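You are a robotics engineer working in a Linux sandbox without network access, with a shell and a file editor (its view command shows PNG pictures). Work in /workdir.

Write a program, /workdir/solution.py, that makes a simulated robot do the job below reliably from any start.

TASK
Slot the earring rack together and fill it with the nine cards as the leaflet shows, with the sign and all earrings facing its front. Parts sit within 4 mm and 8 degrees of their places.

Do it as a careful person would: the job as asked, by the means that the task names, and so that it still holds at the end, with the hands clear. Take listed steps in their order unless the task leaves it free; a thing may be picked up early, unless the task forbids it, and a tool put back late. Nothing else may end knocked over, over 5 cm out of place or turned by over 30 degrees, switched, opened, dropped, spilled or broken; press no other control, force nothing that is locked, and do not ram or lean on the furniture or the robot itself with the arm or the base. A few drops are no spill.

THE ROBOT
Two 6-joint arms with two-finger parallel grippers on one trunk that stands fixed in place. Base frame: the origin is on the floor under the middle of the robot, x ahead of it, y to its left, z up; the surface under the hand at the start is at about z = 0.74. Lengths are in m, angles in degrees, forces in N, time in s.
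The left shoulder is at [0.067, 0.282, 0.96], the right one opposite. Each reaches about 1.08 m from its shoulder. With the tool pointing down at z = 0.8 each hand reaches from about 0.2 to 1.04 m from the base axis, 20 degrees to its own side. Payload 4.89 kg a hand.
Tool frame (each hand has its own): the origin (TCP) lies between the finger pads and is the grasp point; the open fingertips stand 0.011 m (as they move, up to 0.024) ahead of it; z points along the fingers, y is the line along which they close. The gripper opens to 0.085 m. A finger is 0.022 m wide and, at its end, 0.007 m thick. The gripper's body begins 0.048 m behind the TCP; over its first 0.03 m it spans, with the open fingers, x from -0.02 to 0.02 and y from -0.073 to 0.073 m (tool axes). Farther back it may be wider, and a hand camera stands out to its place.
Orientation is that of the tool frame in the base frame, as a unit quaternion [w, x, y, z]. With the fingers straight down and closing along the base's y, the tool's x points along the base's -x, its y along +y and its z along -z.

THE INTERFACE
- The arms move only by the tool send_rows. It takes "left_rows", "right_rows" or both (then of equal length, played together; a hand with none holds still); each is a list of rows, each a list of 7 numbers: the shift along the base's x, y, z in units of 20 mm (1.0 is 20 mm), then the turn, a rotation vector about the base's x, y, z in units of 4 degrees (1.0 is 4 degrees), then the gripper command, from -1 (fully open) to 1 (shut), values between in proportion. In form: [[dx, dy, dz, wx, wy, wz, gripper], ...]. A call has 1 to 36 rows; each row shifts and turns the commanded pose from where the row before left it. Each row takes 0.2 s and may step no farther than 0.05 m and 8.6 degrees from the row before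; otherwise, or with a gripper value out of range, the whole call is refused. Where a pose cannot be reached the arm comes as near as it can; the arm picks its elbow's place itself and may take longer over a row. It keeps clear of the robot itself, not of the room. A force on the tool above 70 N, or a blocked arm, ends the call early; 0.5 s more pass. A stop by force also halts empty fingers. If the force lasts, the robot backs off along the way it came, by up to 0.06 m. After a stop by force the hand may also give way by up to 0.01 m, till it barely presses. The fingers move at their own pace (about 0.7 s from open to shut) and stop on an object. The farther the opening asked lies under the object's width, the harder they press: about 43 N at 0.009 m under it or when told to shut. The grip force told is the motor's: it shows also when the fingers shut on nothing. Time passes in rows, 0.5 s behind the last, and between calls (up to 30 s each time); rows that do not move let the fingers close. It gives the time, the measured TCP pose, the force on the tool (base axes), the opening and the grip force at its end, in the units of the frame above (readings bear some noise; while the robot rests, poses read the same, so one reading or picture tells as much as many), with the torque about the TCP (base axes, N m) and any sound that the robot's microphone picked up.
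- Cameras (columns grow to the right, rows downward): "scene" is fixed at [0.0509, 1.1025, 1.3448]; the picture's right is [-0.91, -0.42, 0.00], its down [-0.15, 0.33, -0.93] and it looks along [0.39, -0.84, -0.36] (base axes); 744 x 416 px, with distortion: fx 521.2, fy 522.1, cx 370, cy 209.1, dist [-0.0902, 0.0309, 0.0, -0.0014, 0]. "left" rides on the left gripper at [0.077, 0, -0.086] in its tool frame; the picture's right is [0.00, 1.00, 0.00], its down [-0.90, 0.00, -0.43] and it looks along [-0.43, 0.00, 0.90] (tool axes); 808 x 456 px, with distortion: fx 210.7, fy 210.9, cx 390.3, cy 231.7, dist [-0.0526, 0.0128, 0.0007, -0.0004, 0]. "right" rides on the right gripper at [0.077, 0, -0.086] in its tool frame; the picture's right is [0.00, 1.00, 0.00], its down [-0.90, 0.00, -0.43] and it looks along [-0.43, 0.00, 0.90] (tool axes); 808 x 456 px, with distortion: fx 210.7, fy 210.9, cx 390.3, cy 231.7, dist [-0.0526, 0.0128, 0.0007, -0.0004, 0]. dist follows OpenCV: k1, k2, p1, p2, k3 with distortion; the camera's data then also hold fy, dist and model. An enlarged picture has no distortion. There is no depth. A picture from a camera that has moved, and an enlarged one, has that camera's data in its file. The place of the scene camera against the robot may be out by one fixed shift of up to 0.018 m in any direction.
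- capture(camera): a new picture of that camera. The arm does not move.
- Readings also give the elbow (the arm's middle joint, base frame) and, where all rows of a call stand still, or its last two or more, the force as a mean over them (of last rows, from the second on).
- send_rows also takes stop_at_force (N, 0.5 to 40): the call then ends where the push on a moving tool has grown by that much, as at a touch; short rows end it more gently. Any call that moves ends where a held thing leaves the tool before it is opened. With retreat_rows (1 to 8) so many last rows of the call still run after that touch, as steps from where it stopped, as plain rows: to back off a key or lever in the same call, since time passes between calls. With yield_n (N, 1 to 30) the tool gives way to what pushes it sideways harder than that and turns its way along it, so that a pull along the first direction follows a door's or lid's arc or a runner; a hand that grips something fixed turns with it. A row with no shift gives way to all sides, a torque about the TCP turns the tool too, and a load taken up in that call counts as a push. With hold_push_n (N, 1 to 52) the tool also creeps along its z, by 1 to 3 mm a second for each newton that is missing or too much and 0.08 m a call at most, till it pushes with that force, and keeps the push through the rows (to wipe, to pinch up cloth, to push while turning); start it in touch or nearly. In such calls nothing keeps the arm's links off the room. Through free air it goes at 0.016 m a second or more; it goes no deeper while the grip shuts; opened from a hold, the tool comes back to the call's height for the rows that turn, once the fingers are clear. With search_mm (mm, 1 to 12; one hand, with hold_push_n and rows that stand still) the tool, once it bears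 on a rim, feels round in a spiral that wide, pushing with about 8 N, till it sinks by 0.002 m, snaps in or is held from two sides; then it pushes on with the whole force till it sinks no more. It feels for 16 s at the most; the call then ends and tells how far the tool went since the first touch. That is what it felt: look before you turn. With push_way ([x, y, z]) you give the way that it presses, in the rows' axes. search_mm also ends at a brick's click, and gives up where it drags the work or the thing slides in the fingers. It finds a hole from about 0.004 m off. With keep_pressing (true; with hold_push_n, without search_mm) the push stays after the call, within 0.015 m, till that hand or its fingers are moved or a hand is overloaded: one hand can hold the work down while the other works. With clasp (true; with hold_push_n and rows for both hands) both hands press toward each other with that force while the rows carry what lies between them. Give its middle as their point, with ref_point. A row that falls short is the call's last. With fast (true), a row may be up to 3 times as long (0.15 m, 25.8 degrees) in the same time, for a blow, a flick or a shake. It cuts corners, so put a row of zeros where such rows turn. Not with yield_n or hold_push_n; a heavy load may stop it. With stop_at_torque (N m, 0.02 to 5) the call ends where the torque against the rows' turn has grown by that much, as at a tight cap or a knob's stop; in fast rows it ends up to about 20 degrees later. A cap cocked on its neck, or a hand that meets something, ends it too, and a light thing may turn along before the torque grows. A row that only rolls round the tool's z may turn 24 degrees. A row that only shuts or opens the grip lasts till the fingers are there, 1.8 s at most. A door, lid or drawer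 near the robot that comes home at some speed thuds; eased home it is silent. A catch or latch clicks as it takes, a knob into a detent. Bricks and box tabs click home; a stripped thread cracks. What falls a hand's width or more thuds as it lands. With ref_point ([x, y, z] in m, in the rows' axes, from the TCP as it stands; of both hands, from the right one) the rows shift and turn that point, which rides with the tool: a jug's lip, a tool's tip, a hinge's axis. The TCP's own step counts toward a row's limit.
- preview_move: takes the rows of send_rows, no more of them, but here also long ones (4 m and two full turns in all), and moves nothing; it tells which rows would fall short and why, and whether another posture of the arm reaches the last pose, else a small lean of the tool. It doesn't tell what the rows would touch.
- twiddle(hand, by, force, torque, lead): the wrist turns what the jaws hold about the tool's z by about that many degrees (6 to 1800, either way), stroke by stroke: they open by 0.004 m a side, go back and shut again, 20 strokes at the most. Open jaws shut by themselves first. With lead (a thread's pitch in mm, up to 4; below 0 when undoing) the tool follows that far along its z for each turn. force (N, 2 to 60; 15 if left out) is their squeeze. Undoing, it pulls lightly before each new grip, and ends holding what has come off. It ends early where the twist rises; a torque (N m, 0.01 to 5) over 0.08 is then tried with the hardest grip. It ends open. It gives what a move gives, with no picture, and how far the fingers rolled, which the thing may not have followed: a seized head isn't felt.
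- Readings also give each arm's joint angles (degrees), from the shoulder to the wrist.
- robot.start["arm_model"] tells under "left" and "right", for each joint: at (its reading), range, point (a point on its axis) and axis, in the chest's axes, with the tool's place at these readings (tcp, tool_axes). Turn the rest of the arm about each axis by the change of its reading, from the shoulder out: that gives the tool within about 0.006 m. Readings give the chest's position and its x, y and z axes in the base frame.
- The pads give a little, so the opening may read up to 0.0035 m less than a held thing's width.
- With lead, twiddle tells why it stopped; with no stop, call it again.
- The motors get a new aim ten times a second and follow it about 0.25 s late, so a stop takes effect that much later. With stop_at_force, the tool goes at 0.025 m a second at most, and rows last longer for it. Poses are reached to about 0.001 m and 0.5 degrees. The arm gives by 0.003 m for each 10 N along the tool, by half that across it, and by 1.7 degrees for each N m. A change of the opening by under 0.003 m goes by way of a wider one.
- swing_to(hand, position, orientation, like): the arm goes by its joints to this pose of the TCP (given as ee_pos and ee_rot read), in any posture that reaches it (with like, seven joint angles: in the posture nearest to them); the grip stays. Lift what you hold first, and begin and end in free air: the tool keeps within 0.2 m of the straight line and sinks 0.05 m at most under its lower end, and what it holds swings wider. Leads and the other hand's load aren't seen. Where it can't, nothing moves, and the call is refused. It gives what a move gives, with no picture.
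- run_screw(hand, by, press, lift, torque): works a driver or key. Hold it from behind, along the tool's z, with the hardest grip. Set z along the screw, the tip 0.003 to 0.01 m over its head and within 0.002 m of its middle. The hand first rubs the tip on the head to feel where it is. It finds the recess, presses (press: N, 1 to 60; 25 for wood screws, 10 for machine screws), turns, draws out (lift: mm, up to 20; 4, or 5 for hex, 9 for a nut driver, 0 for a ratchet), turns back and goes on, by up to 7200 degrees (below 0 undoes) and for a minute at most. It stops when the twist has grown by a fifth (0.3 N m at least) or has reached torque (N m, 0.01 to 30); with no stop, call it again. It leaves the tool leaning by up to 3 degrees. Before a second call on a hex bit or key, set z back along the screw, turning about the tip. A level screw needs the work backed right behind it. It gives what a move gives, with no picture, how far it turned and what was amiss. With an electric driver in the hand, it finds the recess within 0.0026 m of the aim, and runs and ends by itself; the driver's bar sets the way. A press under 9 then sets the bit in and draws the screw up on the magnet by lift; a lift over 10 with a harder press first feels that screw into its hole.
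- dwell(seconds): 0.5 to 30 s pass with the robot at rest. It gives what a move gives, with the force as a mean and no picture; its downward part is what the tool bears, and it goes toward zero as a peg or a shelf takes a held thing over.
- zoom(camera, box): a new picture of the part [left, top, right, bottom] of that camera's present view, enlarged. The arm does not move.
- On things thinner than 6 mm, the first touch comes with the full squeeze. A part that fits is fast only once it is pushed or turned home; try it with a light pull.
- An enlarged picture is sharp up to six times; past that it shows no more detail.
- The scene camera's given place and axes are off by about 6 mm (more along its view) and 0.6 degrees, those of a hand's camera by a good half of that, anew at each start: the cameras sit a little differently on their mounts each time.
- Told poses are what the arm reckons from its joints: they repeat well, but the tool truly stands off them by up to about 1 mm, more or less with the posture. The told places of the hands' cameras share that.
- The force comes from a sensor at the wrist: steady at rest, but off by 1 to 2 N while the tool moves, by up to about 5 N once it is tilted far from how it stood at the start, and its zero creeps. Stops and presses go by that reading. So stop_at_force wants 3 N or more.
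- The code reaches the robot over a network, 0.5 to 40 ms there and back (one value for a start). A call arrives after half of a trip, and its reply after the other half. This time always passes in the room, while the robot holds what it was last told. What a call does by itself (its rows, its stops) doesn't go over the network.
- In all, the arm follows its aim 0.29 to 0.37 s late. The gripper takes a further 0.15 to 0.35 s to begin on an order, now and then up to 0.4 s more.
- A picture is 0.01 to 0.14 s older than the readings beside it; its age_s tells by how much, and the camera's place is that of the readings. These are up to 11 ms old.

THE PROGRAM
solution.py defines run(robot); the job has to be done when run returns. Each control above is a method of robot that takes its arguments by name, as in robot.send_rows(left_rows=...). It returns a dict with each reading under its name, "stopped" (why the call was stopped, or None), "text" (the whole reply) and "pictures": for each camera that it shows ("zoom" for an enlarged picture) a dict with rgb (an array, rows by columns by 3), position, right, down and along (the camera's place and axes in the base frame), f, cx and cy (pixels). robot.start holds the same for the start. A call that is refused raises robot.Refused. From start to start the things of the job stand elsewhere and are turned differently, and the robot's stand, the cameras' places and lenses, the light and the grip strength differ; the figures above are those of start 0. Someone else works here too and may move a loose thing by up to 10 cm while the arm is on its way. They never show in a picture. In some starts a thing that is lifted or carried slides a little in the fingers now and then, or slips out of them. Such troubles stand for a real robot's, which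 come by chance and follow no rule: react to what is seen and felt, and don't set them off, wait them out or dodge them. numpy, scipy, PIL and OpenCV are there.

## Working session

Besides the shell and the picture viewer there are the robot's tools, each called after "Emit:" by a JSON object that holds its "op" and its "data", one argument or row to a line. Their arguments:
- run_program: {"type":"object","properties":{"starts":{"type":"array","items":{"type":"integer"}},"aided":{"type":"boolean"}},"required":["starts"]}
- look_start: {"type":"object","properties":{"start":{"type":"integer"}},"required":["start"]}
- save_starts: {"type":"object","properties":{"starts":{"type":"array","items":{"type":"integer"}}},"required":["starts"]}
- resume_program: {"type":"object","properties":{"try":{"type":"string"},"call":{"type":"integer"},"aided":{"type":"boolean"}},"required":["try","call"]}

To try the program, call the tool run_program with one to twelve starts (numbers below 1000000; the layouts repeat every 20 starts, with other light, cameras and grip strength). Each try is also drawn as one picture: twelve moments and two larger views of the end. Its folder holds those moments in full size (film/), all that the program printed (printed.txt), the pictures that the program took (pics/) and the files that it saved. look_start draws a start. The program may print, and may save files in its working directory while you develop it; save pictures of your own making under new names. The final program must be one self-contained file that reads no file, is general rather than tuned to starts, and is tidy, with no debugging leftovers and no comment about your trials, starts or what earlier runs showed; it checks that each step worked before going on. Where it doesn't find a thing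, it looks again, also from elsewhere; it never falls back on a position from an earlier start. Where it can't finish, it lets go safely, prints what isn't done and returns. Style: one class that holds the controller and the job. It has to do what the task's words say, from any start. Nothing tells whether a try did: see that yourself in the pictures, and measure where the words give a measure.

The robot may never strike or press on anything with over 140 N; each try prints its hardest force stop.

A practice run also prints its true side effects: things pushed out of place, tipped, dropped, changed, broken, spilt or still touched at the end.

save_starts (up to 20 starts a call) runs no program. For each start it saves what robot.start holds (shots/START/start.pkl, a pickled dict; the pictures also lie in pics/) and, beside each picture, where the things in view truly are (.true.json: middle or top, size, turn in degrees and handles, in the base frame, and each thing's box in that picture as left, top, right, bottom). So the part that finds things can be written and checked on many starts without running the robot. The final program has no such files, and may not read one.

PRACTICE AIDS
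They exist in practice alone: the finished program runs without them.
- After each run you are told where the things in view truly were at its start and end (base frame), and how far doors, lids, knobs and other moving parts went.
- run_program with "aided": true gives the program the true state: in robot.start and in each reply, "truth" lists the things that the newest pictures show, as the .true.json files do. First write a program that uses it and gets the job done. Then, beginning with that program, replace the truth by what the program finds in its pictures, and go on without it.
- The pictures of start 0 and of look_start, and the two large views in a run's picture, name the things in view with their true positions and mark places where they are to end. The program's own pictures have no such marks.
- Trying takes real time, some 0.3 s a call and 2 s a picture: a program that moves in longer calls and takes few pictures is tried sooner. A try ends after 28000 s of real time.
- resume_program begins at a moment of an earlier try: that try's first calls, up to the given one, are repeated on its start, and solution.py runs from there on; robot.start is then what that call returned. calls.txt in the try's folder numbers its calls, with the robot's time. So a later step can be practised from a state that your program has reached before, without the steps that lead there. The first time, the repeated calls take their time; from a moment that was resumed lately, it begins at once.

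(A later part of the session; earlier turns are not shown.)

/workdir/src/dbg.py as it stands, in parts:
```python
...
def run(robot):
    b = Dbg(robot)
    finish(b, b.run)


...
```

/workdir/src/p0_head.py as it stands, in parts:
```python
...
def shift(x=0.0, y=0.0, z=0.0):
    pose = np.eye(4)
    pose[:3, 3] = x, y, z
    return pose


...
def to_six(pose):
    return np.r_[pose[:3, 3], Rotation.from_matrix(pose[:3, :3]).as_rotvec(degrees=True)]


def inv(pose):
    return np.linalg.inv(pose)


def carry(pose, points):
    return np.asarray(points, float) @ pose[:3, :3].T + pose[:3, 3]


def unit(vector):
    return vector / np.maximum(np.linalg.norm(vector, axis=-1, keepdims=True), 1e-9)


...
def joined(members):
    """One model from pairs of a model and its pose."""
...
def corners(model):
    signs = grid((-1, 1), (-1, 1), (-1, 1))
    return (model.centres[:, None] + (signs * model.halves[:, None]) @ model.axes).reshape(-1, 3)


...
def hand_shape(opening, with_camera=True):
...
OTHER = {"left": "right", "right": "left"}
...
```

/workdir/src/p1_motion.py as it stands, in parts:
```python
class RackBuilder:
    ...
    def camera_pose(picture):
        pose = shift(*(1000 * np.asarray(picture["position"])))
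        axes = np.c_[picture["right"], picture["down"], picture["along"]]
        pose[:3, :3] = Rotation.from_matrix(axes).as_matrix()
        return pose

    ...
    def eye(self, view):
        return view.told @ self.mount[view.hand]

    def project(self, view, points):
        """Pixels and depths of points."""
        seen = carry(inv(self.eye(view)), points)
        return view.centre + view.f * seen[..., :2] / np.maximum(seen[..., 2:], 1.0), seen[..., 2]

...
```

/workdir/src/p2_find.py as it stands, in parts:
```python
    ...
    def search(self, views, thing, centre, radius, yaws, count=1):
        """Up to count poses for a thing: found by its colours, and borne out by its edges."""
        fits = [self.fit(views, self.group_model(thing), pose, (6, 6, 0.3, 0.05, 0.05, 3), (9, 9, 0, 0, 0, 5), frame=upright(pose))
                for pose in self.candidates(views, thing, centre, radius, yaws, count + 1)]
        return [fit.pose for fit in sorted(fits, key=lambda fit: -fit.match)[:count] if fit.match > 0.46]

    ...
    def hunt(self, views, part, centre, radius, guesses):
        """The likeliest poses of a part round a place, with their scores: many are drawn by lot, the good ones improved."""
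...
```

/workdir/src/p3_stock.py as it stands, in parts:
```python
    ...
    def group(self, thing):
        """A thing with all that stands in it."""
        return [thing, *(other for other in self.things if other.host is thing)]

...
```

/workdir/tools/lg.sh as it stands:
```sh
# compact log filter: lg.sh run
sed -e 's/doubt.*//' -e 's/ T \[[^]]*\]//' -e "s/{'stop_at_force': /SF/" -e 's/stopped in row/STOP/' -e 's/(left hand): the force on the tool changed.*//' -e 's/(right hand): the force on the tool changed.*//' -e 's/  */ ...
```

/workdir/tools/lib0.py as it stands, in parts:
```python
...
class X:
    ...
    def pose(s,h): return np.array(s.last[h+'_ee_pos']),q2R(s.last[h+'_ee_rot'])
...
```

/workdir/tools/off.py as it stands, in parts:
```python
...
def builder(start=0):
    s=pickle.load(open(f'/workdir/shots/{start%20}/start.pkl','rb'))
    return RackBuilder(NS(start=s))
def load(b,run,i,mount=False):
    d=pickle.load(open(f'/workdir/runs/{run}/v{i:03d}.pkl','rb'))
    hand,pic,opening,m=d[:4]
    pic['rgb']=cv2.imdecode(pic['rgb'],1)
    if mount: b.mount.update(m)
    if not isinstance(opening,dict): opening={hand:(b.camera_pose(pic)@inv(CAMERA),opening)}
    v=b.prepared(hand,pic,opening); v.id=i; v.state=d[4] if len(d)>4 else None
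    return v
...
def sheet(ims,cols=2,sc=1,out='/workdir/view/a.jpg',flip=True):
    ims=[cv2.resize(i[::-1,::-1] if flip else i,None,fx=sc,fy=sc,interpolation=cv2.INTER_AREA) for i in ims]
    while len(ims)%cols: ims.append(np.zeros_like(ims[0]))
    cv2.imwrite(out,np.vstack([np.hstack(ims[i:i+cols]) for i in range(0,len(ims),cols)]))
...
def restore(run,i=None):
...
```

```bash
cd /workdir && sh tools/lg.sh 015_start14 | awk -F'[][ ]' '$2>=1301 && $2<=1400' | grep "NUDGE\|TRUTH\|play\|LOCATE" | cut -c1-170 | head -40; sh tools/lg.sh 015_start1 | awk -F'[][ ]' '$2>=545 && $2<=620' | grep "NUDGE\|TRUTH\|play\|LOCATE" | cut -c1-170 | head -24
```

```text
[1301 t4460] play l 5 SF14} err [0.44 1.51 2.48 -0.21 -0.29 -0.01] F [0.4 0.1 -0.2] w1.3/32.0 
[1302 t4466] TRUTH white earring card [621. 175. 743.] -148.0 90
[1304 t4469] play l 1 err [2. 0.63 2.45 -0.43 0.03 0.07] F [0.7 -0.2 0. ] w16.8/32.0 
[1304 t4469] play l 4 err [2. 0.63 2.45 -0.43 0.03 0.07] F [0.7 -0.2 0. ] w16.8/32.0 
[1316 t4505] LOCATE white card [621.52 173.91 745.1 ] y [-0. 0. 1.] z [-0.53 0.85 -0. ] False False
[1316 t4505] NUDGE left [621.52 173.91 749.8 ] [603.4 106.3 749.8] 57.71710553488127 False 90 0
[1318 t4529] play l 21 SF3} err [0.46 1.76 -3.62 -0. -0.16 0.08] F [1.3 0.6 0.1] w0.0/32.0 STOP 20 
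[1319 t4530] play l 4 {'hold_push_n': 6, 'push_way': [0, 0, -1]} err [0.1 -0.1 0.2 0.08 0.08 -0. ] F [-0.1 0.9 5. ] w0.0/32.0 
[1320 t4534] play l 16 {'hold_push_n': 6, 'push_way': [0, 0, -1]} err [0.01 -1.02 0.5 0.11 -0.03 -0.01] F [1.4 2.8 5.8] w0.0/32.0 
[1320 t4534] TRUTH white earring card [604. 115. 743.] -92.0 90
[1331 t4562] LOCATE white card [604.01 113.33 745.1 ] y [-0. 0. 1.] z [-1. 0.04 -0. ] False False
[1331 t4562] NUDGE left [604.01 113.33 749.8 ] [600.12 98.84 749.8 ] 2.048886063909322 False 90 0
[1333 t4581] play l 21 SF3} err [-0.14 -0.2 -3.48 -0.32 0. -0.16] F [0.5 0. 1.2] w0.0/32.0 STOP 21 
[1334 t4582] play l 4 {'hold_push_n': 6, 'push_way': [0, 0, -1]} err [0. -0. 0.1 0. 0. 0. ] F [-0.3 0.5 5. ] w0.0/32.0 
[1335 t4585] play l 11 {'hold_push_n': 6, 'push_way': [0, 0, -1]} err [-1.42 -0.23 0.1 0.32 0.01 0.1 ] F [1.6 2.2 3.6] w0.0/32.0 
[1335 t4585] TRUTH white earring card [600. 101. 743.] -91.0 90
[1346 t4611] LOCATE white card [600.48 99.81 745.1 ] y [-0. 0. 1.] z [-1. 0.01 -0. ] False False
[1346 t4611] NUDGE left [600.48 99.81 749.8 ] [585.99 95.93 749.8 ] 0.3319626722656466 False 90 0
[1348 t4632] play l 21 SF3} err [0.31 0.15 -3.35 -0.32 0. -0.08] F [1.5 1. -0.4] w0.0/32.0 STOP 21 
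[1349 t4633] play l 4 {'hold_push_n': 6, 'push_way': [0, 0, -1]} err [0. -0. 0.2 -0. -0. 0. ] F [-0.4 1.3 6.4] w0.0/32.0 
[1350 t4636] play l 11 {'hold_push_n': 6, 'push_way': [0, 0, -1]} err [0.14 -1.74 -0.1 0.24 0.08 0.25] F [3.2 0.7 6. ] w0.0/32.0 
[1350 t4636] TRUTH white earring card [588. 97. 743.] -91.0 90
[1361 t4662] LOCATE white card [588.32 96.16 745.1 ] y [-0. 0. 1.] z [-1. 0.01 -0. ] False False
[1361 t4662] NUDGE left [588.32 96.16 749.8 ] [603.32 96.16 749.8 ] 0.4488604801446884 False 90 0
[1363 t4678] play l 21 SF3} err [0.23 0.8 -3.33 -0.16 0. 0.08] F [1.7 0.5 0.2] w0.0/32.0 STOP 20 
[1364 t4680] play l 4 {'hold_push_n': 6, 'push_way': [0, 0, -1]} err [-0. -0.1 0.2 0. -0. -0. ] F [-0.7 2. 7. ] w0.0/32.0 
[1365 t4683] play l 11 {'hold_push_n': 6, 'push_way': [0, 0, -1]} err [-0.17 0.39 0. 0.08 0.08 0.12] F [-1.4 -0.1 4.7] w0.0/32.0 
[1365 t4683] TRUTH white earring card [603. 98. 743.] -90.0 90
[1376 t4709] LOCATE white card [603.45 96.24 745.1 ] y [-0. 0. 1.] z [-1. -0. -0.] False False
[1376 t4709] NUDGE left [603.45 96.24 749.8 ] [588.45 96.24 749.8 ] -0.11274800959584749 False 90 0
[1378 t4725] play l 21 SF3} err [-0.38 -0.16 -3.58 -0.16 -0.32 -0.32] F [1.7 -0.2 0.8] w0.0/32.0 STOP 21 
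[1379 t4726] play l 4 {'hold_push_n': 6, 'push_way': [0, 0, -1]} err [0. -0.1 0.2 -0. -0. 0. ] F [0.3 0.8 5.6] w0.0/32.0 
[1380 t4729] play l 11 {'hold_push_n': 6, 'push_way': [0, 0, -1]} err [-0.18 -2.16 0.3 0.24 0.24 0.05] F [3.9 1.6 5.2] w0.0/32.0 
[1391 t4755] LOCATE white card [590.33 95.92 745.1 ] y [-0. 0. 1.] z [-1. 0.01 -0. ] False False
[1391 t4755] NUDGE left [590.33 95.92 749.8 ] [603.32 88.42 749.8 ] 0.3259267651941827 False 90 0
[1393 t4776] play l 21 SF3} err [-0.48 0.92 -3.03 -0.16 -0.32 -0.16] F [1.2 0.2 0.4] w0.0/32.0 STOP 21 
[1394 t4777] play l 4 {'hold_push_n': 6, 'push_way': [0, 0, -1]} err [0. -0.1 0.2 0.08 0.08 -0. ] F [0.1 1.4 7.1] w0.0/32.0 
[1395 t4780] play l 11 {'hold_push_n': 6, 'push_way': [0, 0, -1]} err [-0.69 0.61 -0.1 -0.24 0.08 0.16] F [-1.1 1.8 5.8] w0.0/32.0 
[1395 t4780] TRUTH white earring card [603. 90. 743.] -90.0 90
[545 t1698] play r 18 err [-0.2 0.08 0.06 -0.11 0.11 -0.11] F [0. -0.7 -0.1] w1.2/10.8 
[546 t1702] TRUTH white earring card [621. 192. 748.] -110.0 108
[548 t1705] play l 1 err [0.75 1.62 -0.15 -0.51 -0.5 0.16] F [0.8 0.2 2. ] w16.8/10.8 
[548 t1705] play l 4 err [0.75 1.62 -0.15 -0.51 -0.5 0.16] F [0.8 0.2 2. ] w16.8/10.8 
[568 t1773] LOCATE white card [619.42 191.24 750.42] y [-0.29 0.1 0.95] z [-0.89 0.34 -0.31] False False
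[568 t1773] NUDGE left [619.42 191.24 755.12] [498.18 261.24 755.12] 20.47557745595678 False 90 0
[570 t1798] play l 21 SF3} err [-0.17 0.53 -5.04 -0.41 -0.41 0.16] F [0.3 0.1 2.8] w0.0/10.8 STOP 21 
[571 t1799] play l 4 {'hold_push_n': 6, 'push_way': [0, 0, -1]} err [0. 0.1 0.6 -0. 0. -0. ] F [0.2 0.7 4.9] w0.0/10.8 
[572 t1804] play l 22 {'hold_push_n': 6, 'push_way': [0, 0, -1]} err [-0.08 -1.43 13.2 0.32 0.06 -0.46] F [2. -2.1 6.3] w0.0/10.8 
[593 t1869] LOCATE white card [619.25 190.46 750.01] y [-0.29 0.1 0.95] z [-0.89 0.34 -0.3 ] False False
[593 t1869] NUDGE left [619.25 190.46 754.71] [498. 260.46 754.71] 20.697776408212604 False 90 0
[595 t1893] play l 21 SF3} err [-1.82 1.5 -4.96 -0.49 0. 0.16] F [-0.4 -0.1 3. ] w0.0/10.8 STOP 21 
[596 t1894] play l 4 {'hold_push_n': 6, 'push_way': [0, 0, -1]} err [0.1 -0.1 0.5 0.16 -0. 0. ] F [-0.7 0.4 5.5] w0.0/10.8 
[597 t1900] play l 22 {'hold_push_n': 6, 'push_way': [0, 0, -1]} err [0.18 -0.83 12.5 0.28 -0.2 0.08] F [1.6 -0.3 4.5] w0.0/10.8 
[618 t1958] LOCATE white card [618.84 190.57 750.04] y [-0.28 0.1 0.95] z [-0.89 0.34 -0.3 ] False False
[618 t1958] NUDGE left [618.84 190.57 754.74] [483.61 226.81 754.74] 20.727522513264617 False 90 0
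[620 t1981] play l 21 SF3} err [-0.35 1.13 -5.34 -0.08 0.24 0.16] F [-0.4 1.4 3.5] w0.0/10.8 STOP 21 
```

```bash
cd /workdir && cat > tools/first.py <<'E'
# first.py cols scale RUNSTART:CALL[:k] ... : the k-th picture of the first search after that call
from off import *
ims=[]
for a in sys.argv[3:]:
    p=a.split(':'); run,call=p[0],int(p[1]); k=int(p[2]) if len(p)>2 else 0
    ids=None
    for l in open(f'/workdir/runs/{run}/log.txt'):
        m=re.match(r'\[(\d+) .*fit refit v \[(\d+), \d+, \d+\]',l)
        if m and int(m.group(1))>call: i=int(m.group(2))+k; break
    d=pickle.load(open(f'/workdir/runs/{run}/v{i:03d}.pkl','rb')); im=cv2.imdecode(d[1]['rgb'],1)[::-1,::-1,::-1]
    im=im[:,150:660].copy()
    cv2.putText(im,f'{run[9:]}@{call} v{i}',(5,25),0,0.8,(255,255,255),2); ims.append(im)
sheet(ims,int(sys.argv[1]),float(sys.argv[2]),flip=False)
E
cd tools && python3 first.py 5 0.72 015_start1:223 015_start1:300 015_start1:545 015_start1:1520 015_start2:268 015_start2:846 015_start2:1011 015_start3:259 015_start8:159 015_start12:229 015_start13:136 015_start13:820 015_start13:1188 015_start14:191 015_start14:351 015_start14:1301 015_start17:210 015_start17:1221 015_start0:159 015_start2:179
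```

```text
(no output)
```

View /workdir/view/a.jpg

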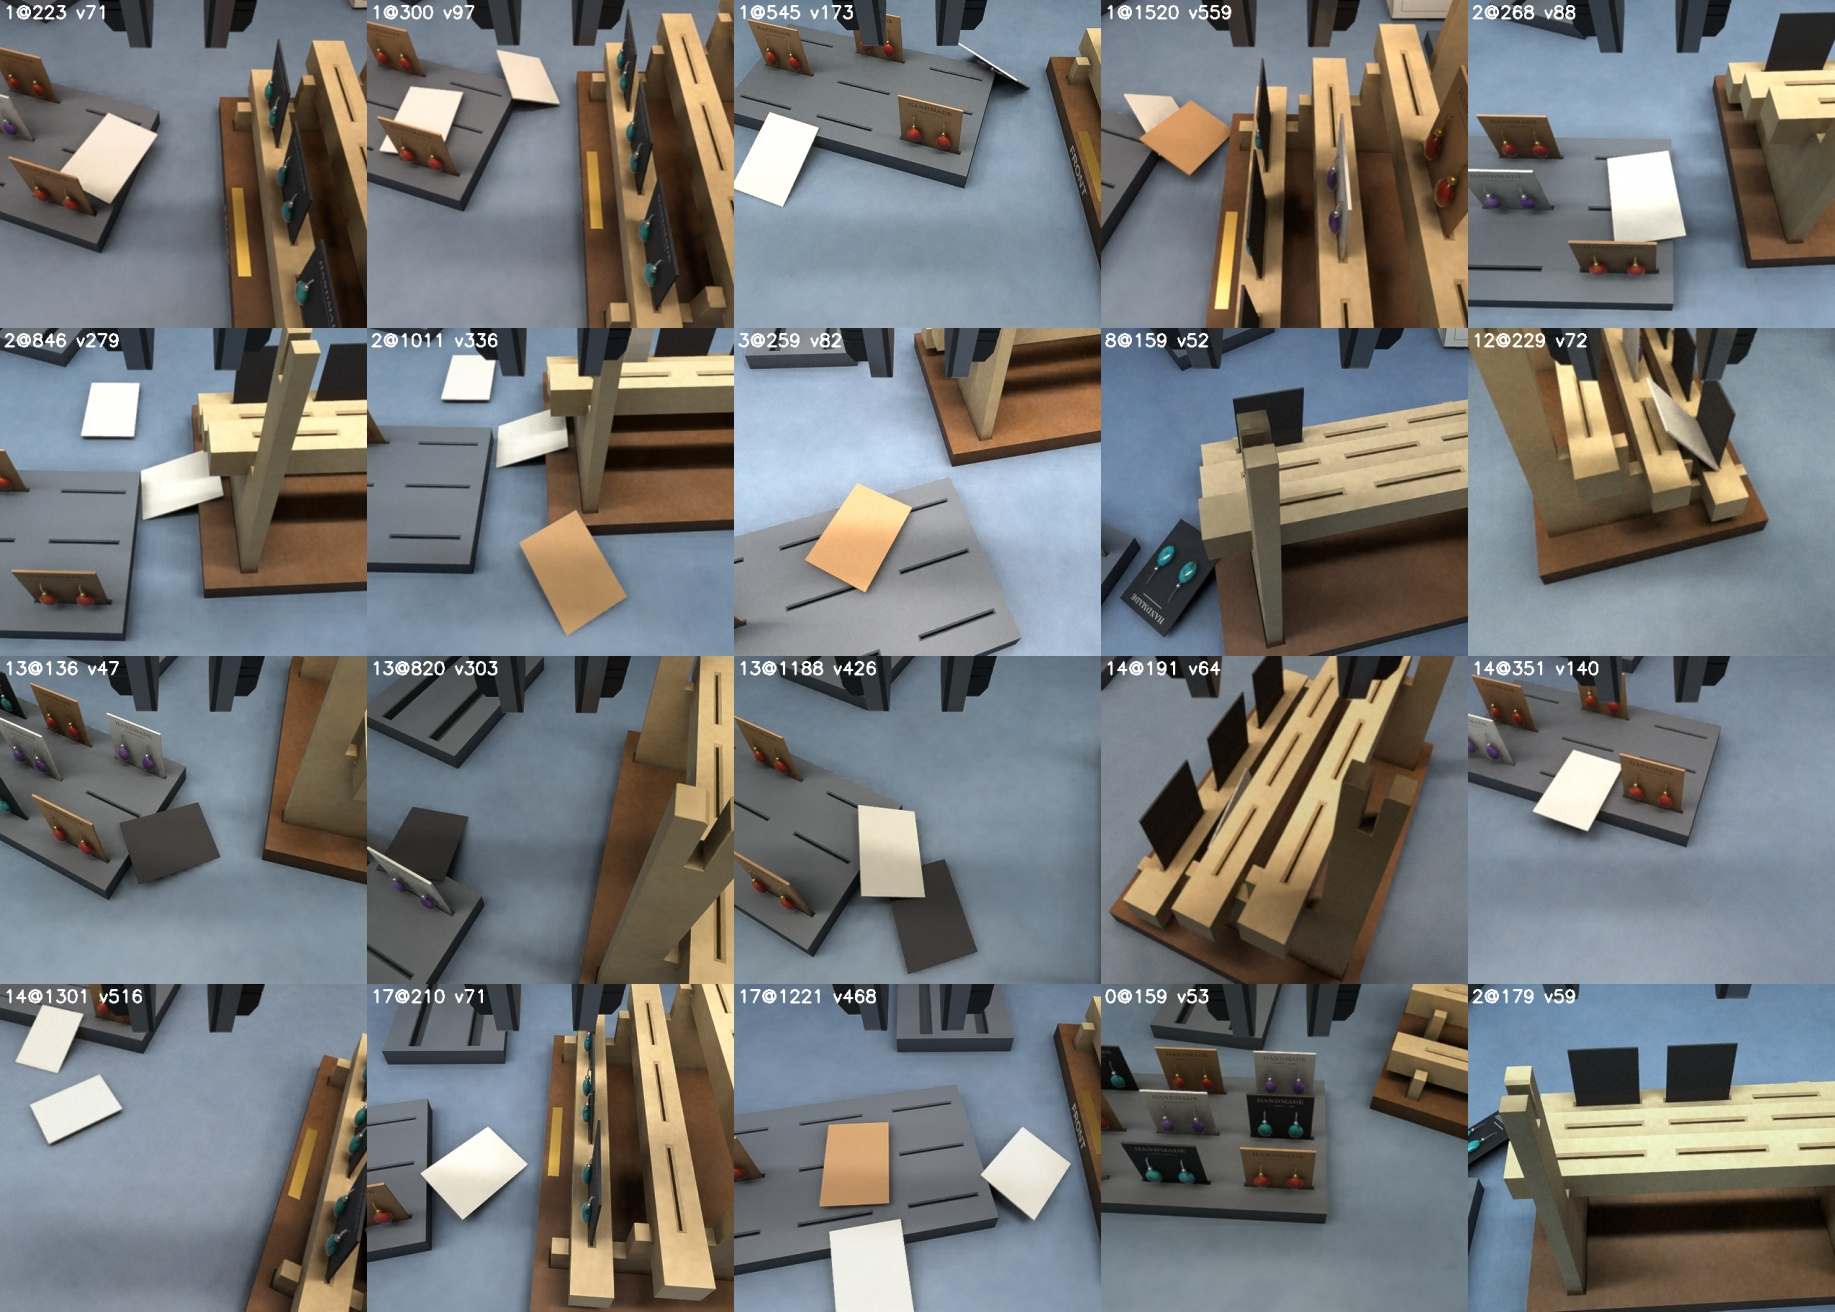

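```bash
cd /workdir && sh tools/lg.sh 015_start2 | awk -F'[][ ]' '$2>=1095 && $2<=1122' | grep "NUDGE\|TRUTH\|play\|LOCATE\|SETB" | cut -c1-190 | head -12; echo; sh tools/lg.sh 015_start1 | awk -F'[][ ]' '$2>=1895 && $2<=1916' | grep "NUDGE\|TRUTH\|play\|LOCATE\|SETB\|TEXT" | cut -c1-230 | head -9; echo;  sh tools/lg.sh 015_start11 | awk -F'[][ ]' '$2>=128 && $2<=215' | grep -v "fit \|  held\| held " | cut -c1-190 | head -48; sh tools/lg.sh 015_start0 | grep HUNT | head -3 | cut -c1-200
```

```text
[1108 t3704] LOCATE brown card [490.73 16.91 751.5 ] y [-0.25 -0.01 0.97] z [0.82 0.53 0.22] False False
[1108 t3704] NUDGE left [490.73 16.91 756.2 ] [391.74 -82.08 756.2 ] -31.0228836032194 False 0 20
[1110 t3728] play l 21 SF3} err [0.02 -0.46 -2.2 0.11 0.19 -0.02] F [-1.1 0.2 -0.3] w0.0/0.0 STOP 21 
[1111 t3729] play l 4 {'hold_push_n': 6, 'push_way': [0, 0, -1]} err [0.1 -0.1 0.28 -0. -0.11 0. ] F [-2.1 1.1 6.4] w0.0/0.0 
[1112 t3734] play l 22 {'hold_push_n': 6, 'push_way': [0, 0, -1]} err [2.24 1.41 10.57 -0.36 -0.48 -0.32] F [2.5 3.8 5.6] w0.0/0.0 
[1112 t3734] TRUTH brown earring card [491. 18. 748.] -58.0 103

[1898 t6788] LOCATE brown card [701.63 -9.26 758.89] y [0.17 -0.41 0.9 ] z [-0.79 0.48 0.37] False False
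[1898 t6788] NUDGE left [748.52 10.13 754.59] [743.97 -70.14 754.59] -127.27263315846798 True -135 -45
[1900 t6810] play l 25 err [7.55 -0.73 2.46 0.18 -0.08 0.53] F [-1. 0.4 0.5] w0.0/0.0 
[1900 t6810] SETBACK the left hand was held up: it fell short
[1900 t6810] NUDGE left [748.52 10.13 754.59] [743.97 -70.14 754.59] -127.27263315846798 True -135 -45
[1901 t6817] play l 26 SF4} err [7.42 0.11 2.58 0.19 -0.23 0.53] F [-1.2 0.6 0.8] w0.0/0.0 
[1902 t6819] play l 5 err [7.75 -0.26 2.37 0.18 -0.08 0.53] F [-0.2 0. 0. ] w0.0/0.0 
[1902 t6819] SETBACK the left hand was held up: it fell short
[1903 t6825] play l 27 err [-1.28 -7.85 -3.26 0.11 0.11 0.23] F [0.7 0.6 1. ] w0.0/0.0 

[128 t313] VERIFY rail 1.0 [0.32 -0.09 -0.15 0.4 -0.17 0.1 ]
[128 t313] PICK rail [595.05 -285.18 739.58] right tip [0. 0. 7.] z [-0.17 0. -0.98] w 22 world z [0.02 -0.17 -0.98]
[131 t322] play r 12 SF7} err [0.54 0.37 0.66 -0.43 0.3 0.3 ] F [0.2 -0.1 0.7] w19.1/41.6 
[132 t324] play r 1 err [0.56 0.37 0.56 -0.43 0.3 0.3 ] F [0.3 0. 0.9] w19.1/22.0 
[133 t327] play r 6 SF14} err [0.32 0.94 0.32 -0.43 0.3 0.3 ] F [0.2 0.4 -0.6] w19.1/22.0 
[136 t332] play r 1 err [-0.27 0.17 0.26 0. -0. 0. ] F [0.3 -0.2 1. ] w19.1/42.5 
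[136 t332] TRUTH slotted rail [555. -286. 751.] -72.0 90
[136 t332] play r 37 err [81.66 -273.71 -21.65 12.22 0.28 -73.17] F [0.3 -0.2 1. ] w19.1/42.5 
[136 t332] SETBACK the rail slipped out of the fingers
[146 t354] HUNT rail [(0.28, 0.62, array([559., -286., 756.])), (0.28, 0.81, array([557., -286., 752.])), (0.26, 0.55, array([561., -291., 755.])), (0.26, 0.68, array([554., -287., 755.]))]
[146 t354] TURNS [0.17 0.17 0.3 0.3 -0.07 0.18 0.18 -0.08] [0.66 0.66 0.81 0.81 0.32 0.81 0.81 0.32]
[146 t354] LOCATE rail [556.7 -286.57 751. ] y [-0. -0. -1.] z [-0.95 -0.31 0. ] False False
[146 t354] PICK rail [567.65 -283.05 751. ] right tip [-50. 3.48 11.5 ] z [0. 1. -0.] w 23 world z [-0. -0. -1.]
[149 t371] play r 12 SF7} err [-0.33 -1.09 1.52 0.18 0.02 0.05] F [0.5 0.3 0.1] w19.1/38.5 
[150 t373] play r 1 err [-0.36 -1. 1.62 0.18 0.02 0.05] F [0.1 -0.4 0.3] w19.1/23.1 
[151 t375] play r 6 SF14} err [-0.58 -0.33 1.53 0.15 0.18 0.05] F [0.4 0.1 -0.7] w19.1/23.1 
[152 t381] play r 22 err [0.07 -0.4 1.97 0.06 0. 0.17] F [0.4 0.5 -1.3] w19.1/23.1 
[153 t384] play l 12 err [-0.03 0.02 0.75 -0.41 -0.11 -0.1 ] F [-0.3 3.1 -0.1] w19.1/23.1 
[155 t384] EXAMINE rail 0.71 [-0.91 -0.1 0.57 -0.25 -0.27 0.27]
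[155 t384] TURNS [0.05 0.05 0.35 0.35 0.25 0.38 0.38 0.24] [0.52 0.52 0.75 0.75 0.65 0.87 0.87 0.65]
[156 t390] play l 19 err [-0.18 -1.15 0.24 -0.34 0.11 0.11] F [-0.3 -1. -0.5] w42.0/23.1 
[157 t398] play r 35 err [0.46 0.42 0.98 0.42 0.29 0.18] F [4.4 1.7 -2.5] w42.0/23.1 
[159 t409] play l 47 err [0.58 0.78 0.69 -0.29 0.04 0.06] F [-2.7 4. -2.8] w42.0/23.1 
[160 t411] play l 6 err [0.57 0.33 0.91 -0.38 0.3 -0.15] F [-2.1 4.4 -2.9] w42.0/23.1 
[161 t411] HANDOVER left 0.06 [-0.68 0.28 0.15 0.07 -0.11 0.1 ] grasp [4.17 0. 30.64 -0. -170. -0. ] tools [[0.51 0.86 0.02]
[162 t414] play l 12 SF5} err [0.9 0.34 0.87 -0.49 0.02 -0.02] F [-1.7 4.6 -2.5] w42.0/23.1 
[163 t416] play l 1 err [0.97 0.14 0.79 -0.54 0.07 0.66] F [-2.2 4.7 -2.4] w23.1/23.1 
[164 t417] play r 1 err [0.63 0.22 0.77 0.3 0.22 0.22] F [4.7 1.6 -1.1] w22.9/33.2 
[165 t420] play r 9 err [0.39 0.71 1.12 0.3 0.22 0.22] F [5. 1.7 -1.2] w22.9/33.7 
[167 t430] play r 45 err [-0.23 0.57 1.43 0. 0. 0.11] F [0.1 0.3 0.3] w22.9/33.2 
[169 t442] play l 51 err [-0.21 -1.61 0.3 -0.19 -0.19 0.02] F [-0.2 0.4 -0.6] w22.9/33.2 
[170 t447] play r 19 err [0.52 -0.53 1.74 0.34 0.29 0.12] F [0.7 0.3 -0.3] w22.9/33.2 
[172 t449] play l 6 SF5} err [-0.81 -1. 0.97 -0.39 0.11 0.02] F [-0.6 0.5 -0.2] w22.9/33.2 
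[174 t449] LOAD rail 0.27 [-3.32 0. 2.2 -0.04 0.15 -0. ]
[175 t451] play l 3 SF5} err [-0.47 -1.78 0.85 -0.57 0.3 -0.04] F [-0.1 0.4 -0.7] w22.9/33.7 
[177 t451] LOAD rail 0.26 [-3.26 -0. 2.7 -0. 0.13 -0.01]
[178 t453] play l 3 SF5} err [-0.82 -1.32 0.59 -0.26 -0.11 -0. ] F [0.2 0.9 -0.4] w22.9/33.2 
[180 t453] LOAD rail 0.28 [-3.29 0.05 2.73 -0.03 0.03 0. ]
[181 t455] play l 4 SF6} err [-0.36 -1.85 -2.59 -0.23 -0.02 0.05] F [0.1 1.2 -0.3] w22.9/33.2 STOP 4 
[181 t455] error [0.28 -0.47 12.77 -0.13 -0.03 -0.04]
[182 t456] play l 12 SF6} err [2.55 0.15 -16.41 -0.13 0.09 -0.12] F [-0.3 0.9 0.8] w22.9/33.7 STOP 4 
[182 t456] pressed [0.44 -0.16 12.58 0.02 0.06 0.06]
[183 t459] play l 27 SF11} err [2.68 -0.66 -15.77 0.47 -0.02 0.04] F [0. 0.8 1. ] w22.9/33.7 STOP 11 
[183 t459] pressed [0.53 -0.23 12.38 -0.45 0.04 0.1 ]
[184 t462] play l 27 SF11} err [2.62 -0.92 -15.77 0.12 0.02 -0.1 ] F [-0.7 0.4 0.3] w22.9/33.7 STOP 11 
[184 t462] pressed [0.65 -0.24 12.18 -0.56 0.06 0.23]
[186 t462] LOAD rail 0.3 [-2.82 0.28 2.65 -0.11 0.08 0.17]
[187 t464] play l 3 SF5} err [-0.11 0.34 0.82 0.12 0.1 -0.2 ] F [-0.3 0.6 -0.4] w22.9/33.2 
[118 t290] HUNT rail [(0.39, 0.82, array([441., -158., 752.])), (0.31, 0.62, array([437., -165., 752.])), (0.31, 0.58, array([447., -150., 752.])), (0.27, 0.54, array([451., -146., 752.]))]
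[170 t432] HUNT black card [(0.21, 0.5, array([598., 189., 790.])), (0.21, 0.51, array([607., 230., 780.])), (0.21, 0.42, array([599., 199., 780.])), (0.2, 0.53, array([600., 201., 782.]))]
[180 t465] HUNT black card [(0.21, 0.46, array([748., 256., 756.])), (0.21, 0.44, array([618., 40., 784.])), (0.19, 0.57, array([751., 232., 780.])), (0.19, 0.45, array([756., 255., 761.]))]
```

```bash
cd /workdir/tools && cat > t8.py <<'E'
from off import *
import resource
run='015_start8'
b,v=restore(run,74)
views=[load(b,run,i) for i in (72,73,74,75,76)] if len(glob.glob(f'/workdir/runs/{run}/v*.pkl'))>=76 else None
print(len(glob.glob(f'/workdir/runs/{run}/v*.pkl')),resource.getrusage(0).ru_maxrss/1e3)
part=next(t for t in b.things if t.astray)
c=np.r_[(part.pose@shift(0,0,32))[:2,3],775]; print(c)
t=time.time()
f=b.hunt(views,part,c,150,[part.pose]); print(time.time()-t,[(round(float(s),2),carry(p,[0,0,32]).round()) for p,s in f],resource.getrusage(0).ru_maxrss/1e3)
E
python3 t8.py; free -m; python3 -c "import mujoco" 2>&1 | tail -1
```

```text
76 205.02
[470.44  67.29 775.  ]
9.449442625045776 [(0.28, array([608.,  67., 750.])), (0.2, array([606.,  70., 755.])), (0.17, array([605.,  74., 763.]))] 564.596
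               total        used        free      shared  buff/cache   available
Mem:            3984         382        3433          13         411        3602
Swap:              0           0           0
```

```bash
cd /workdir && sh tools/lg.sh 015_start2 | awk -F'[][ ]' '$2>=1112 && $2<=1132' | grep "NUDGE\|TRUTH\|play\|LOCATE\|SETB" | cut -c1-210 | head -12; grep -n "N (the" runs/015_start2/log.txt | head -2 | cut -c1-100; python3 - <<'E'
import cv2,glob
fs=sorted(glob.glob('/workdir/runs/015_start2/film/*'))
print([f[-10:] for f in fs])
E
```

```text
[1112 t3734] play l 22 {'hold_push_n': 6, 'push_way': [0, 0, -1]} err [2.24 1.41 10.57 -0.36 -0.48 -0.32] F [2.5 3.8 5.6] w0.0/0.0 
[1112 t3734] TRUTH brown earring card [491. 18. 748.] -58.0 103
1414:[1135 t3828 r4913]   play r 34  err [ -7.55   2.33 -33.58   0.92  -6.65   0.11] F [1.4 0.1 3.5]
1415:[1135 t3828 r4913] SETBACK the right hand was held up: stopped in row 34 (right hand): the forc
['/00_0s.png', '01_97s.png', '2_174s.png', '3_352s.png', '4_718s.png', '_1016s.png', '_1407s.png', '_1736s.png', '_2392s.png', '_3281s.png', '_3651s.png', '_4244s.png']
```

```bash
cd /workdir && sh tools/lg.sh 015_start2 | awk -F'[][ ]' '$2>=1132 && $2<=1138' | grep "NUDGE\|TRUTH\|play\|LOCATE\|SETB" | cut -c1-260 | head -8;  sh tools/lg.sh 015_start2 | grep "^\[11[23]" | grep "NUDGE\|LOCATE" | head -3 | cut -c1-200; cd tools; cat > t2.py <<'E'
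from off import *
run='015_start2'
ids=[int(m.group(2)) for m in re.finditer(r'\[(\d+) .*fit refit v \[(\d+), \d+, \d+\]',open(f'/workdir/runs/{run}/log.txt').read()) if 1112<int(m.group(1))<1136]
print(ids)
b,v=restore(run,ids[-1]+4)
print({h:to_six(p) for h,p in b.aim.items()})
for t in b.things: print(t.name,t.pose[:3,3].round(),end='; ')
print(b.corner.centres-b.corner.halves)
E
python3 t2.py
```

```text
[1134 t3805] LOCATE brown card [489.45 16.47 751.26] y [-0.25 -0.01 0.97] z [0.82 0.54 0.21] False False
[1134 t3805] NUDGE right [489.45 16.47 755.96] [390.46 -82.53 755.96] -31.712926046340513 False 0 0
[1135 t3828] play r 34 err [-7.55 2.33 -33.58 0.92 -6.65 0.11] F [1.4 0.1 3.5] w0.0/0.0 STOP 34 (right hand): the force on the tool passed its limit at 76 N (the readings are from after the stop); the commanded pose is now the measured one
[1135 t3828] SETBACK the right hand was held up: STOP 34 (right hand): the force on the tool passed its limit at 76 N (the readings are from after the stop); the commanded pose is now the measured one
[1135 t3828] NUDGE right [489.45 16.47 755.96] [402.85 -33.53 755.96] -31.712926046340513 False 0 0
[1136 t3833] play r 19 err [-9.65 4.13 -34.98 0.11 -5.27 0.11] F [1.4 -0.1 4.3] w0.0/0.0 STOP 19 (right hand): the force on the tool passed its limit at 71 N (the readings are from after the stop); the commanded pose is now the measured one
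[1136 t3833] SETBACK the right hand was held up: STOP 19 (right hand): the force on the tool passed its limit at 71 N (the readings are from after the stop); the commanded pose is now the measured one
[1136 t3833] NUDGE right [489.45 16.47 755.96] [402.85 -33.53 755.96] -31.712926046340513 False 0 0
[1134 t3805] LOCATE brown card [489.45 16.47 751.26] y [-0.25 -0.01 0.97] z [0.82 0.54 0.21] False False
[1134 t3805] NUDGE right [489.45 16.47 755.96] [390.46 -82.53 755.96] -31.712926046340513 False 0 0
[1135 t3828] NUDGE right [489.45 16.47 755.96] [402.85 -33.53 755.96] -31.712926046340513 False 0 0
[371, 371, 371, 371, 376, 376, 376, 376]
{'left': array([ 348.08,  349.35, 1096.97,   -0.54, -179.77,    0.54]), 'right': array([ 391.1 , -257.11,  970.35,  -96.92,  -97.68,  -44.81])}
base [606. -77. 747.]; rail [654. -74. 772.]; rail [614. -76. 802.]; rail [574. -78. 831.]; leaflet [ 867. -343.  741.]; panel holder [838. 193. 746.]; panel [601.   8. 746.]; panel [ 610. -162.  747.]; sign holder [ 814. -415.  746.]; sign [ 814. -415.  746.]; card holder [553. 189. 748.]; white card [717. 114. 745.]; black card [650. -11. 783.]; brown card [361. -83. 745.]; brown card [593. 188. 748.]; white card [604.  79. 741.]; black card [654. -74. 784.]; black card [ 657. -138.  784.]; brown card [554. 261. 748.]; white card [791. 211. 755.]; [[  200.  -900.   700.]
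 [ 1090.  -900.     0.]
 [ -900. -1400.     0.]]
```

```bash
cd /workdir && sh tools/lg.sh 015_start17 | awk -F'[][ ]' '$2>=1380 && $2<=1490' | grep "TIP\|TRUTH\|play\|LOCATE\|SETB\|fit_war" | cut -c1-170 | sed -n 4,30p; sh tools/lg.sh 015_start13 | awk -F'[][ ]' '$2>=1130 && $2<=1147' | grep "TIP\|TRUTH\|play\|LOCATE\|SETB\|TEXT" | cut -c1-170 | head -5; grep -h "^\[" runs/015_start*/log.txt | grep "TEXT" | sed 's/.*TEXT//' | sed 's/[0-9.-]\+/N/g' | cut -c1-140 | sort | uniq -c | sort -rn | head
```

```text
[1392 t4718] play l 11 {'hold_push_n': 6, 'push_way': [0, 0, -1]} err [-0.3 1.14 3.1 -0.08 0.24 0.04] F [0. -1.7 3.1] w0.0/31.6 
[1403 t4743] LOCATE brown card [384.58 75.32 748.99] y [0.16 0.11 0.98] z [-0.99 0.05 0.15] False False
[1403 t4743] TIP_UP left -1.0 [416.16 73.84 744.04]
[1408 t4768] play l 20 SF3.5} err [-1.26 1.11 -0.69 0.13 -0.29 -0.29] F [2.2 -1.3 2. ] w0.0/19.6 
[1410 t4768] fit fit_warily v [529, 530] m0.27 moved [0.94 1.02 -1.34 0.11 -2.44 -1.57] 
[1410 t4768] fit fit_warily v [529, 530] m0.37 moved [-1.29 -1.35 0.71 0.35 1.01 -13.51] 
[1410 t4768] TIPPED 0.3711340206185567 [-1.29 -1.35 0.71 0.35 1.01 -13.51]
[1412 t4773] SETBACK the brown card could not be taken by its raised edge
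[1422 t4795] LOCATE brown card [385.02 74.7 748.52] y [0.17 0.1 0.98] z [-0.99 0.04 0.16] False False
[1422 t4795] TIP_UP left -1.0 [416.56 73.38 743.25]
[1427 t4818] play l 20 SF3.5} err [-1.27 1.81 -1.11 0.31 -0.33 -0.11] F [2.1 -1.2 2. ] w0.0/19.6 
[1429 t4818] fit fit_warily v [537, 538] m0.29 moved [0.99 0.05 -1.02 -0.96 -2.47 0.12] 
[1429 t4818] fit fit_warily v [537, 538] m0.34 moved [-1.1 -1.24 0.28 1.07 -0.05 -13.7 ] 
[1429 t4818] TIPPED 0.2857142857142857 [0.99 0.05 -1.02 -0.96 -2.47 0.12]
[1431 t4822] SETBACK the brown card could not be taken by its raised edge
[1441 t4844] LOCATE brown card [385.09 74.31 747.43] y [0.13 0.1 0.99] z [-0.99 0.04 0.13] False False
[1441 t4844] TIP_UP left -1.0 [416.79 73.17 743.21]
[1446 t4866] play l 20 SF3.5} err [-0.53 1.26 -2.41 0.32 -0.34 -0.26] F [2.6 -0.4 0.8] w0.0/19.6 STOP 18 
[1448 t4866] fit fit_warily v [545, 546] m0.21 moved [1.29 0.3 -1.1 -0.35 -3.1 -0.02] 
[1448 t4866] fit fit_warily v [545, 546] m0.42 moved [0.34 -3.14 -0.04 0.19 -0.54 -8.56] 
[1448 t4866] TIPPED 0.42105263157894735 [0.34 -3.14 -0.04 0.19 -0.54 -8.56]
[1450 t4870] SETBACK the brown card could not be taken by its raised edge
[1460 t4892] LOCATE brown card [386.12 73.29 748.29] y [0.16 0.11 0.98] z [-0.99 0.01 0.16] False False
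[1460 t4892] TIP_UP left -1.0 [417.72 72.89 743.23]
[1465 t4914] play l 20 SF3.5} err [-0.15 -0.62 -1.42 0.24 0.09 0.01] F [1.5 -0.7 3.5] w0.0/19.6 
[1467 t4914] fit fit_warily v [553, 554] m0.23 moved [1.28 -0.58 -1.76 0.55 -3.19 1.75] 
[1467 t4914] fit fit_warily v [553, 554] m0.45 moved [0.43 -3.41 -0.42 0.72 -1.06 -9.72] 
[1132 t3794] play l 13 err [10.88 1.47 -6.82 0.38 0.67 0.81] F [-0.1 3. 40.1] w0.0/10.8 
[1132 t3794] SETBACK the left hand was held up: it fell short
[1139 t3812] play l 13 err [10.82 1.61 -7.21 0.07 0.67 0.66] F [-0.6 3.6 41.9] w0.0/10.8 
[1139 t3812] SETBACK the left hand was held up: it fell short
[1146 t3831] play l 13 err [10.34 2.76 -7.21 0.33 0.67 0.66] F [-0.8 4.4 38.8] w0.0/10.8 
     24  heard: thud
```

```bash
cd /workdir/tools && grep -h "fit second_view" ../runs/015_start7/log.txt | sed 's/.*v \[\([0-9]*\)\].*/\1/' | tr '\n' ' '; cat > th.py <<'E'
from off import *
import json
# hand boxes over the scene camera's / other hand's full pictures
def boxes_edges(m):
    C=corners(m).reshape(-1,8,3); E=[(a,b) for a in range(8) for b in range(a+1,8) if bin(a^b).count('1')==1]
    return [(c[a],c[b]) for c in C for a,b in E]
ims=[]
for run,i in [(a.split(':')[0],int(a.split(':')[1])) for a in sys.argv[1:]]:
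    b=builder(int(run.split('start')[1])); v=load(b,run,i,True); o=OTHER[v.hand]
    d=pickle.load(open(f'/workdir/runs/{run}/v{i:03d}.pkl','rb'))
    im=np.clip(v.rgb[:,:,::-1].astype(float)**0.6*9.5,0,255).astype(np.uint8).copy()
    h=hand_shape(d[2][o][1]); h=NS(edges=h.edges,centres=h.centres[:4],halves=h.halves[:4],axes=h.axes[:4])
    for p,q in boxes_edges(joined([(h,v.tools[o])])):
        (u,w),z=b.project(v,np.array([p,q]))
        if z.min()>20: cv2.line(im,tuple(np.int32(u)),tuple(np.int32(w)),(0,255,0),1,cv2.LINE_AA)
    ims.append(im)
sheet(ims,2,0.9,flip=False)
E
python3 - <<'E'
from off import *
# pictures in which the other hand's camera is well in view
out=[]
for run in ('015_start7','015_start5','015_start12'):
    b=builder(0)
    for f in sorted(glob.glob(f'/workdir/runs/{run}/v*.pkl')):
        hand,pic,op=pickle.load(open(f,'rb'))[:3]
        T=op[OTHER[hand]][0]; eye=b.camera_pose(pic)
        P=carry(inv(eye)@T,[[100,0,-135],[100,0,-84],[-39,0,-140],[0,0,-190]]); u=P[:,:2]/P[:,2:]*pic['f']+[pic['cx'],pic['cy']]
        if (P[:,2]>50).all() and (u>10).all() and (u<[800,450]).all():
            d=unit(carry(inv(T),eye[:3,3])-[40,0,-110]); out.append((run,f[-7:-4],d.round(1),round(pic['f']/P[:,2].mean(),1)))
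for o in out[:30]: print(o)
E
```

```text
24 25 29 30 34 35 39 40 44 45 55 56 60 61 70 71 96 97 112 113 117 118 122 123 127 128 132 133 ('015_start5', '024', array([ 0.5, -0.4, -0.8]), np.float64(1.8))
('015_start5', '026', array([ 0.4, -0.4, -0.8]), np.float64(1.8))
('015_start5', '027', array([ 0.5, -0.4, -0.8]), np.float64(2.0))
('015_start5', '031', array([ 0.5,  0. , -0.8]), np.float64(1.9))
('015_start5', '032', array([ 0.6,  0. , -0.8]), np.float64(2.1))
('015_start12', '024', array([ 0.4,  0.4, -0.8]), np.float64(2.0))
('015_start12', '029', array([ 0.4,  0.7, -0.6]), np.float64(1.8))
```

```bash
cd /workdir/tools && python3 th.py 015_start5:24 015_start5:31 015_start12:24 015_start12:29
```

```text
(no output)
```

View /workdir/view/a.jpg

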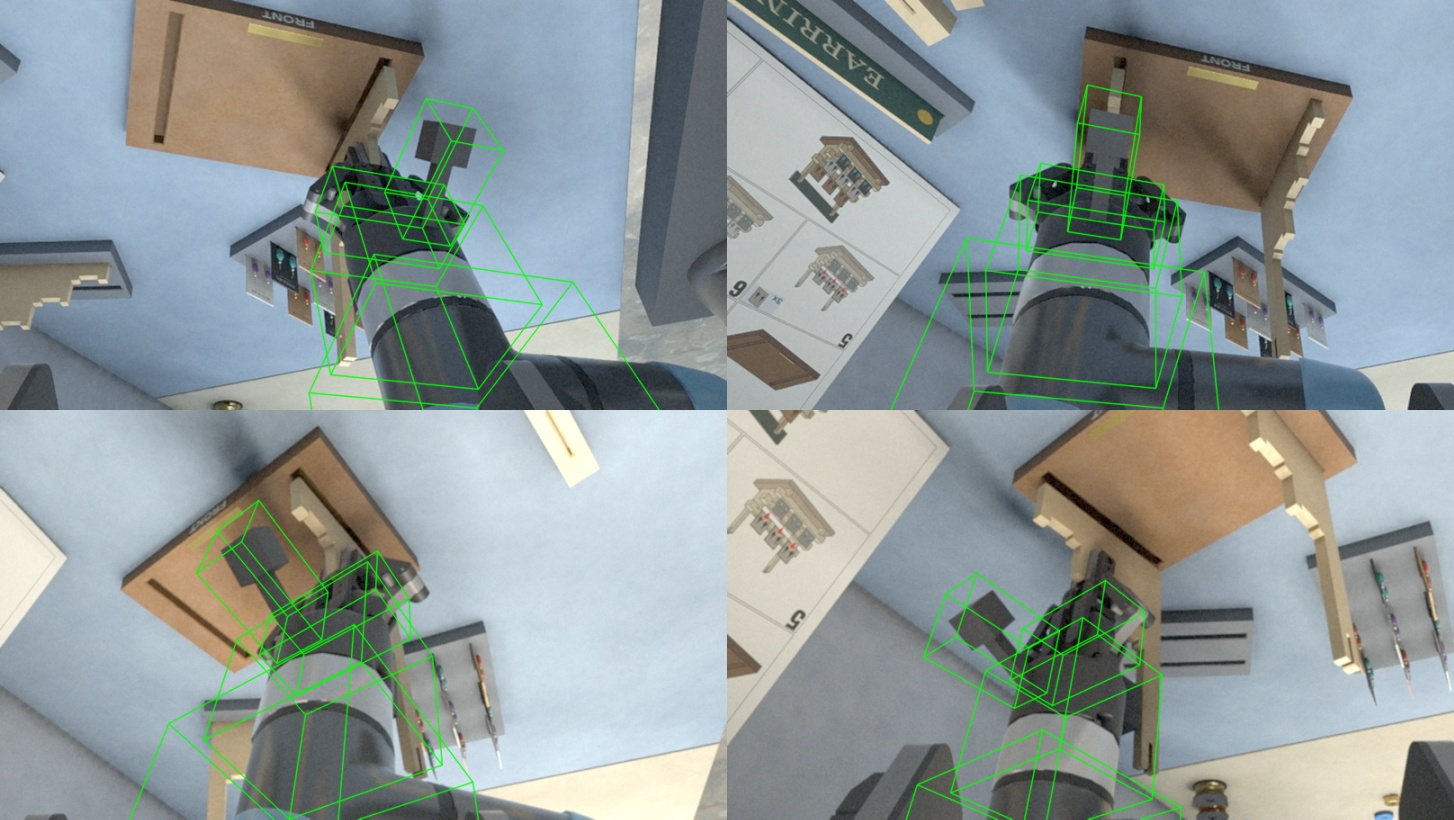

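```bash
cd /workdir && cat > tools/hunts.py <<'E'
import re,glob,sys,numpy as np
rows=[]
for d in sorted(glob.glob(f'/workdir/runs/{sys.argv[1]}*')):
    T=[]; last=None
    L=open(d+'/log.txt').read().split('\n')
    for i,l in enumerate(L):
        m=re.search(r'TRUTH (.*?) \[(.*?)\]',l)
        if m: T.append((m.group(1),np.array(m.group(2).split(),float)))
        if 'HUNT' in l:
            c=[(float(a),float(b),np.array(p.split(','),float)) for a,b,p in re.findall(r'\((-?[\d.]+), ([\d.]+), array\(\[(.*?)\]',l)]
            s,mm,p=max(c,key=lambda c:c[0]+c[1])
            name=re.search(r'HUNT (\w+)',l).group(1)
            dist=min([np.linalg.norm(p-t) for n,t in T if name in n] or [999])
            rows.append((s,mm,dist,d[-7:],l[1:l.index(' ')],p))
ok=[r for r in rows if r[2]<7]; bad=[r for r in rows if r[2]>=7]
print(len(ok),len(bad))
print('true, lowest sums',[(r[0],r[1],r[3],r[4]) for r in sorted(ok,key=lambda r:r[0]+r[1])[:12]])
print('false, highest sums',[(r[0],r[1],round(r[2]),r[3],r[4]) for r in sorted(bad,key=lambda r:-r[0]-r[1])[:22]])
E
python3 tools/hunts.py 015
```

```text
389 248
true, lowest sums [(0.11, 0.67, 'start14', '235'), (0.1, 0.7, 'start14', '245'), (0.12, 0.69, 'start14', '335'), (0.19, 0.65, '_start1', '1283'), (0.2, 0.65, '_start7', '325'), (0.23, 0.64, '_start2', '1073'), (0.1, 0.78, 'start14', '305'), (0.1, 0.8, 'start14', '215'), (0.12, 0.78, 'start14', '295'), (0.11, 0.85, 'start14', '205'), (0.17, 0.79, 'start14', '1917'), (0.28, 0.74, '_start7', '194')]
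false, highest sums [(0.75, 1.0, 78, 'start13', '1639'), (0.74, 1.0, 71, 'start13', '1275'), (0.74, 0.99, 77, 'start13', '1410'), (0.73, 1.0, 80, 'start13', '1470'), (0.74, 0.99, 80, 'start13', '1532'), (0.75, 0.98, 80, 'start13', '1594'), (0.72, 0.99, 74, 'start13', '1290'), (0.75, 0.96, 78, 'start13', '1320'), (0.74, 0.97, 77, 'start13', '1335'), (0.74, 0.97, 75, 'start13', '1350'), (0.75, 0.96, 75, 'start13', '1425'), (0.74, 0.97, 76, 'start13', '1455'), (0.74, 0.96, 72, 'start13', '1305'), (0.74, 0.96, 75, 'start13', '1485'), (0.73, 0.97, 74, 'start13', '1654'), (0.74, 0.96, 79, 'start13', '1669'), (0.73, 0.96, 76, 'start13', '1380'), (0.73, 0.96, 74, 'start13', '1395'), (0.72, 0.97, 76, 'start13', '1440'), (0.73, 0.96, 77, 'start13', '1500'), (0.74, 0.94, 73, 'start13', '1365'), (0.74, 0.94, 80, 'start13', '1564')]
```

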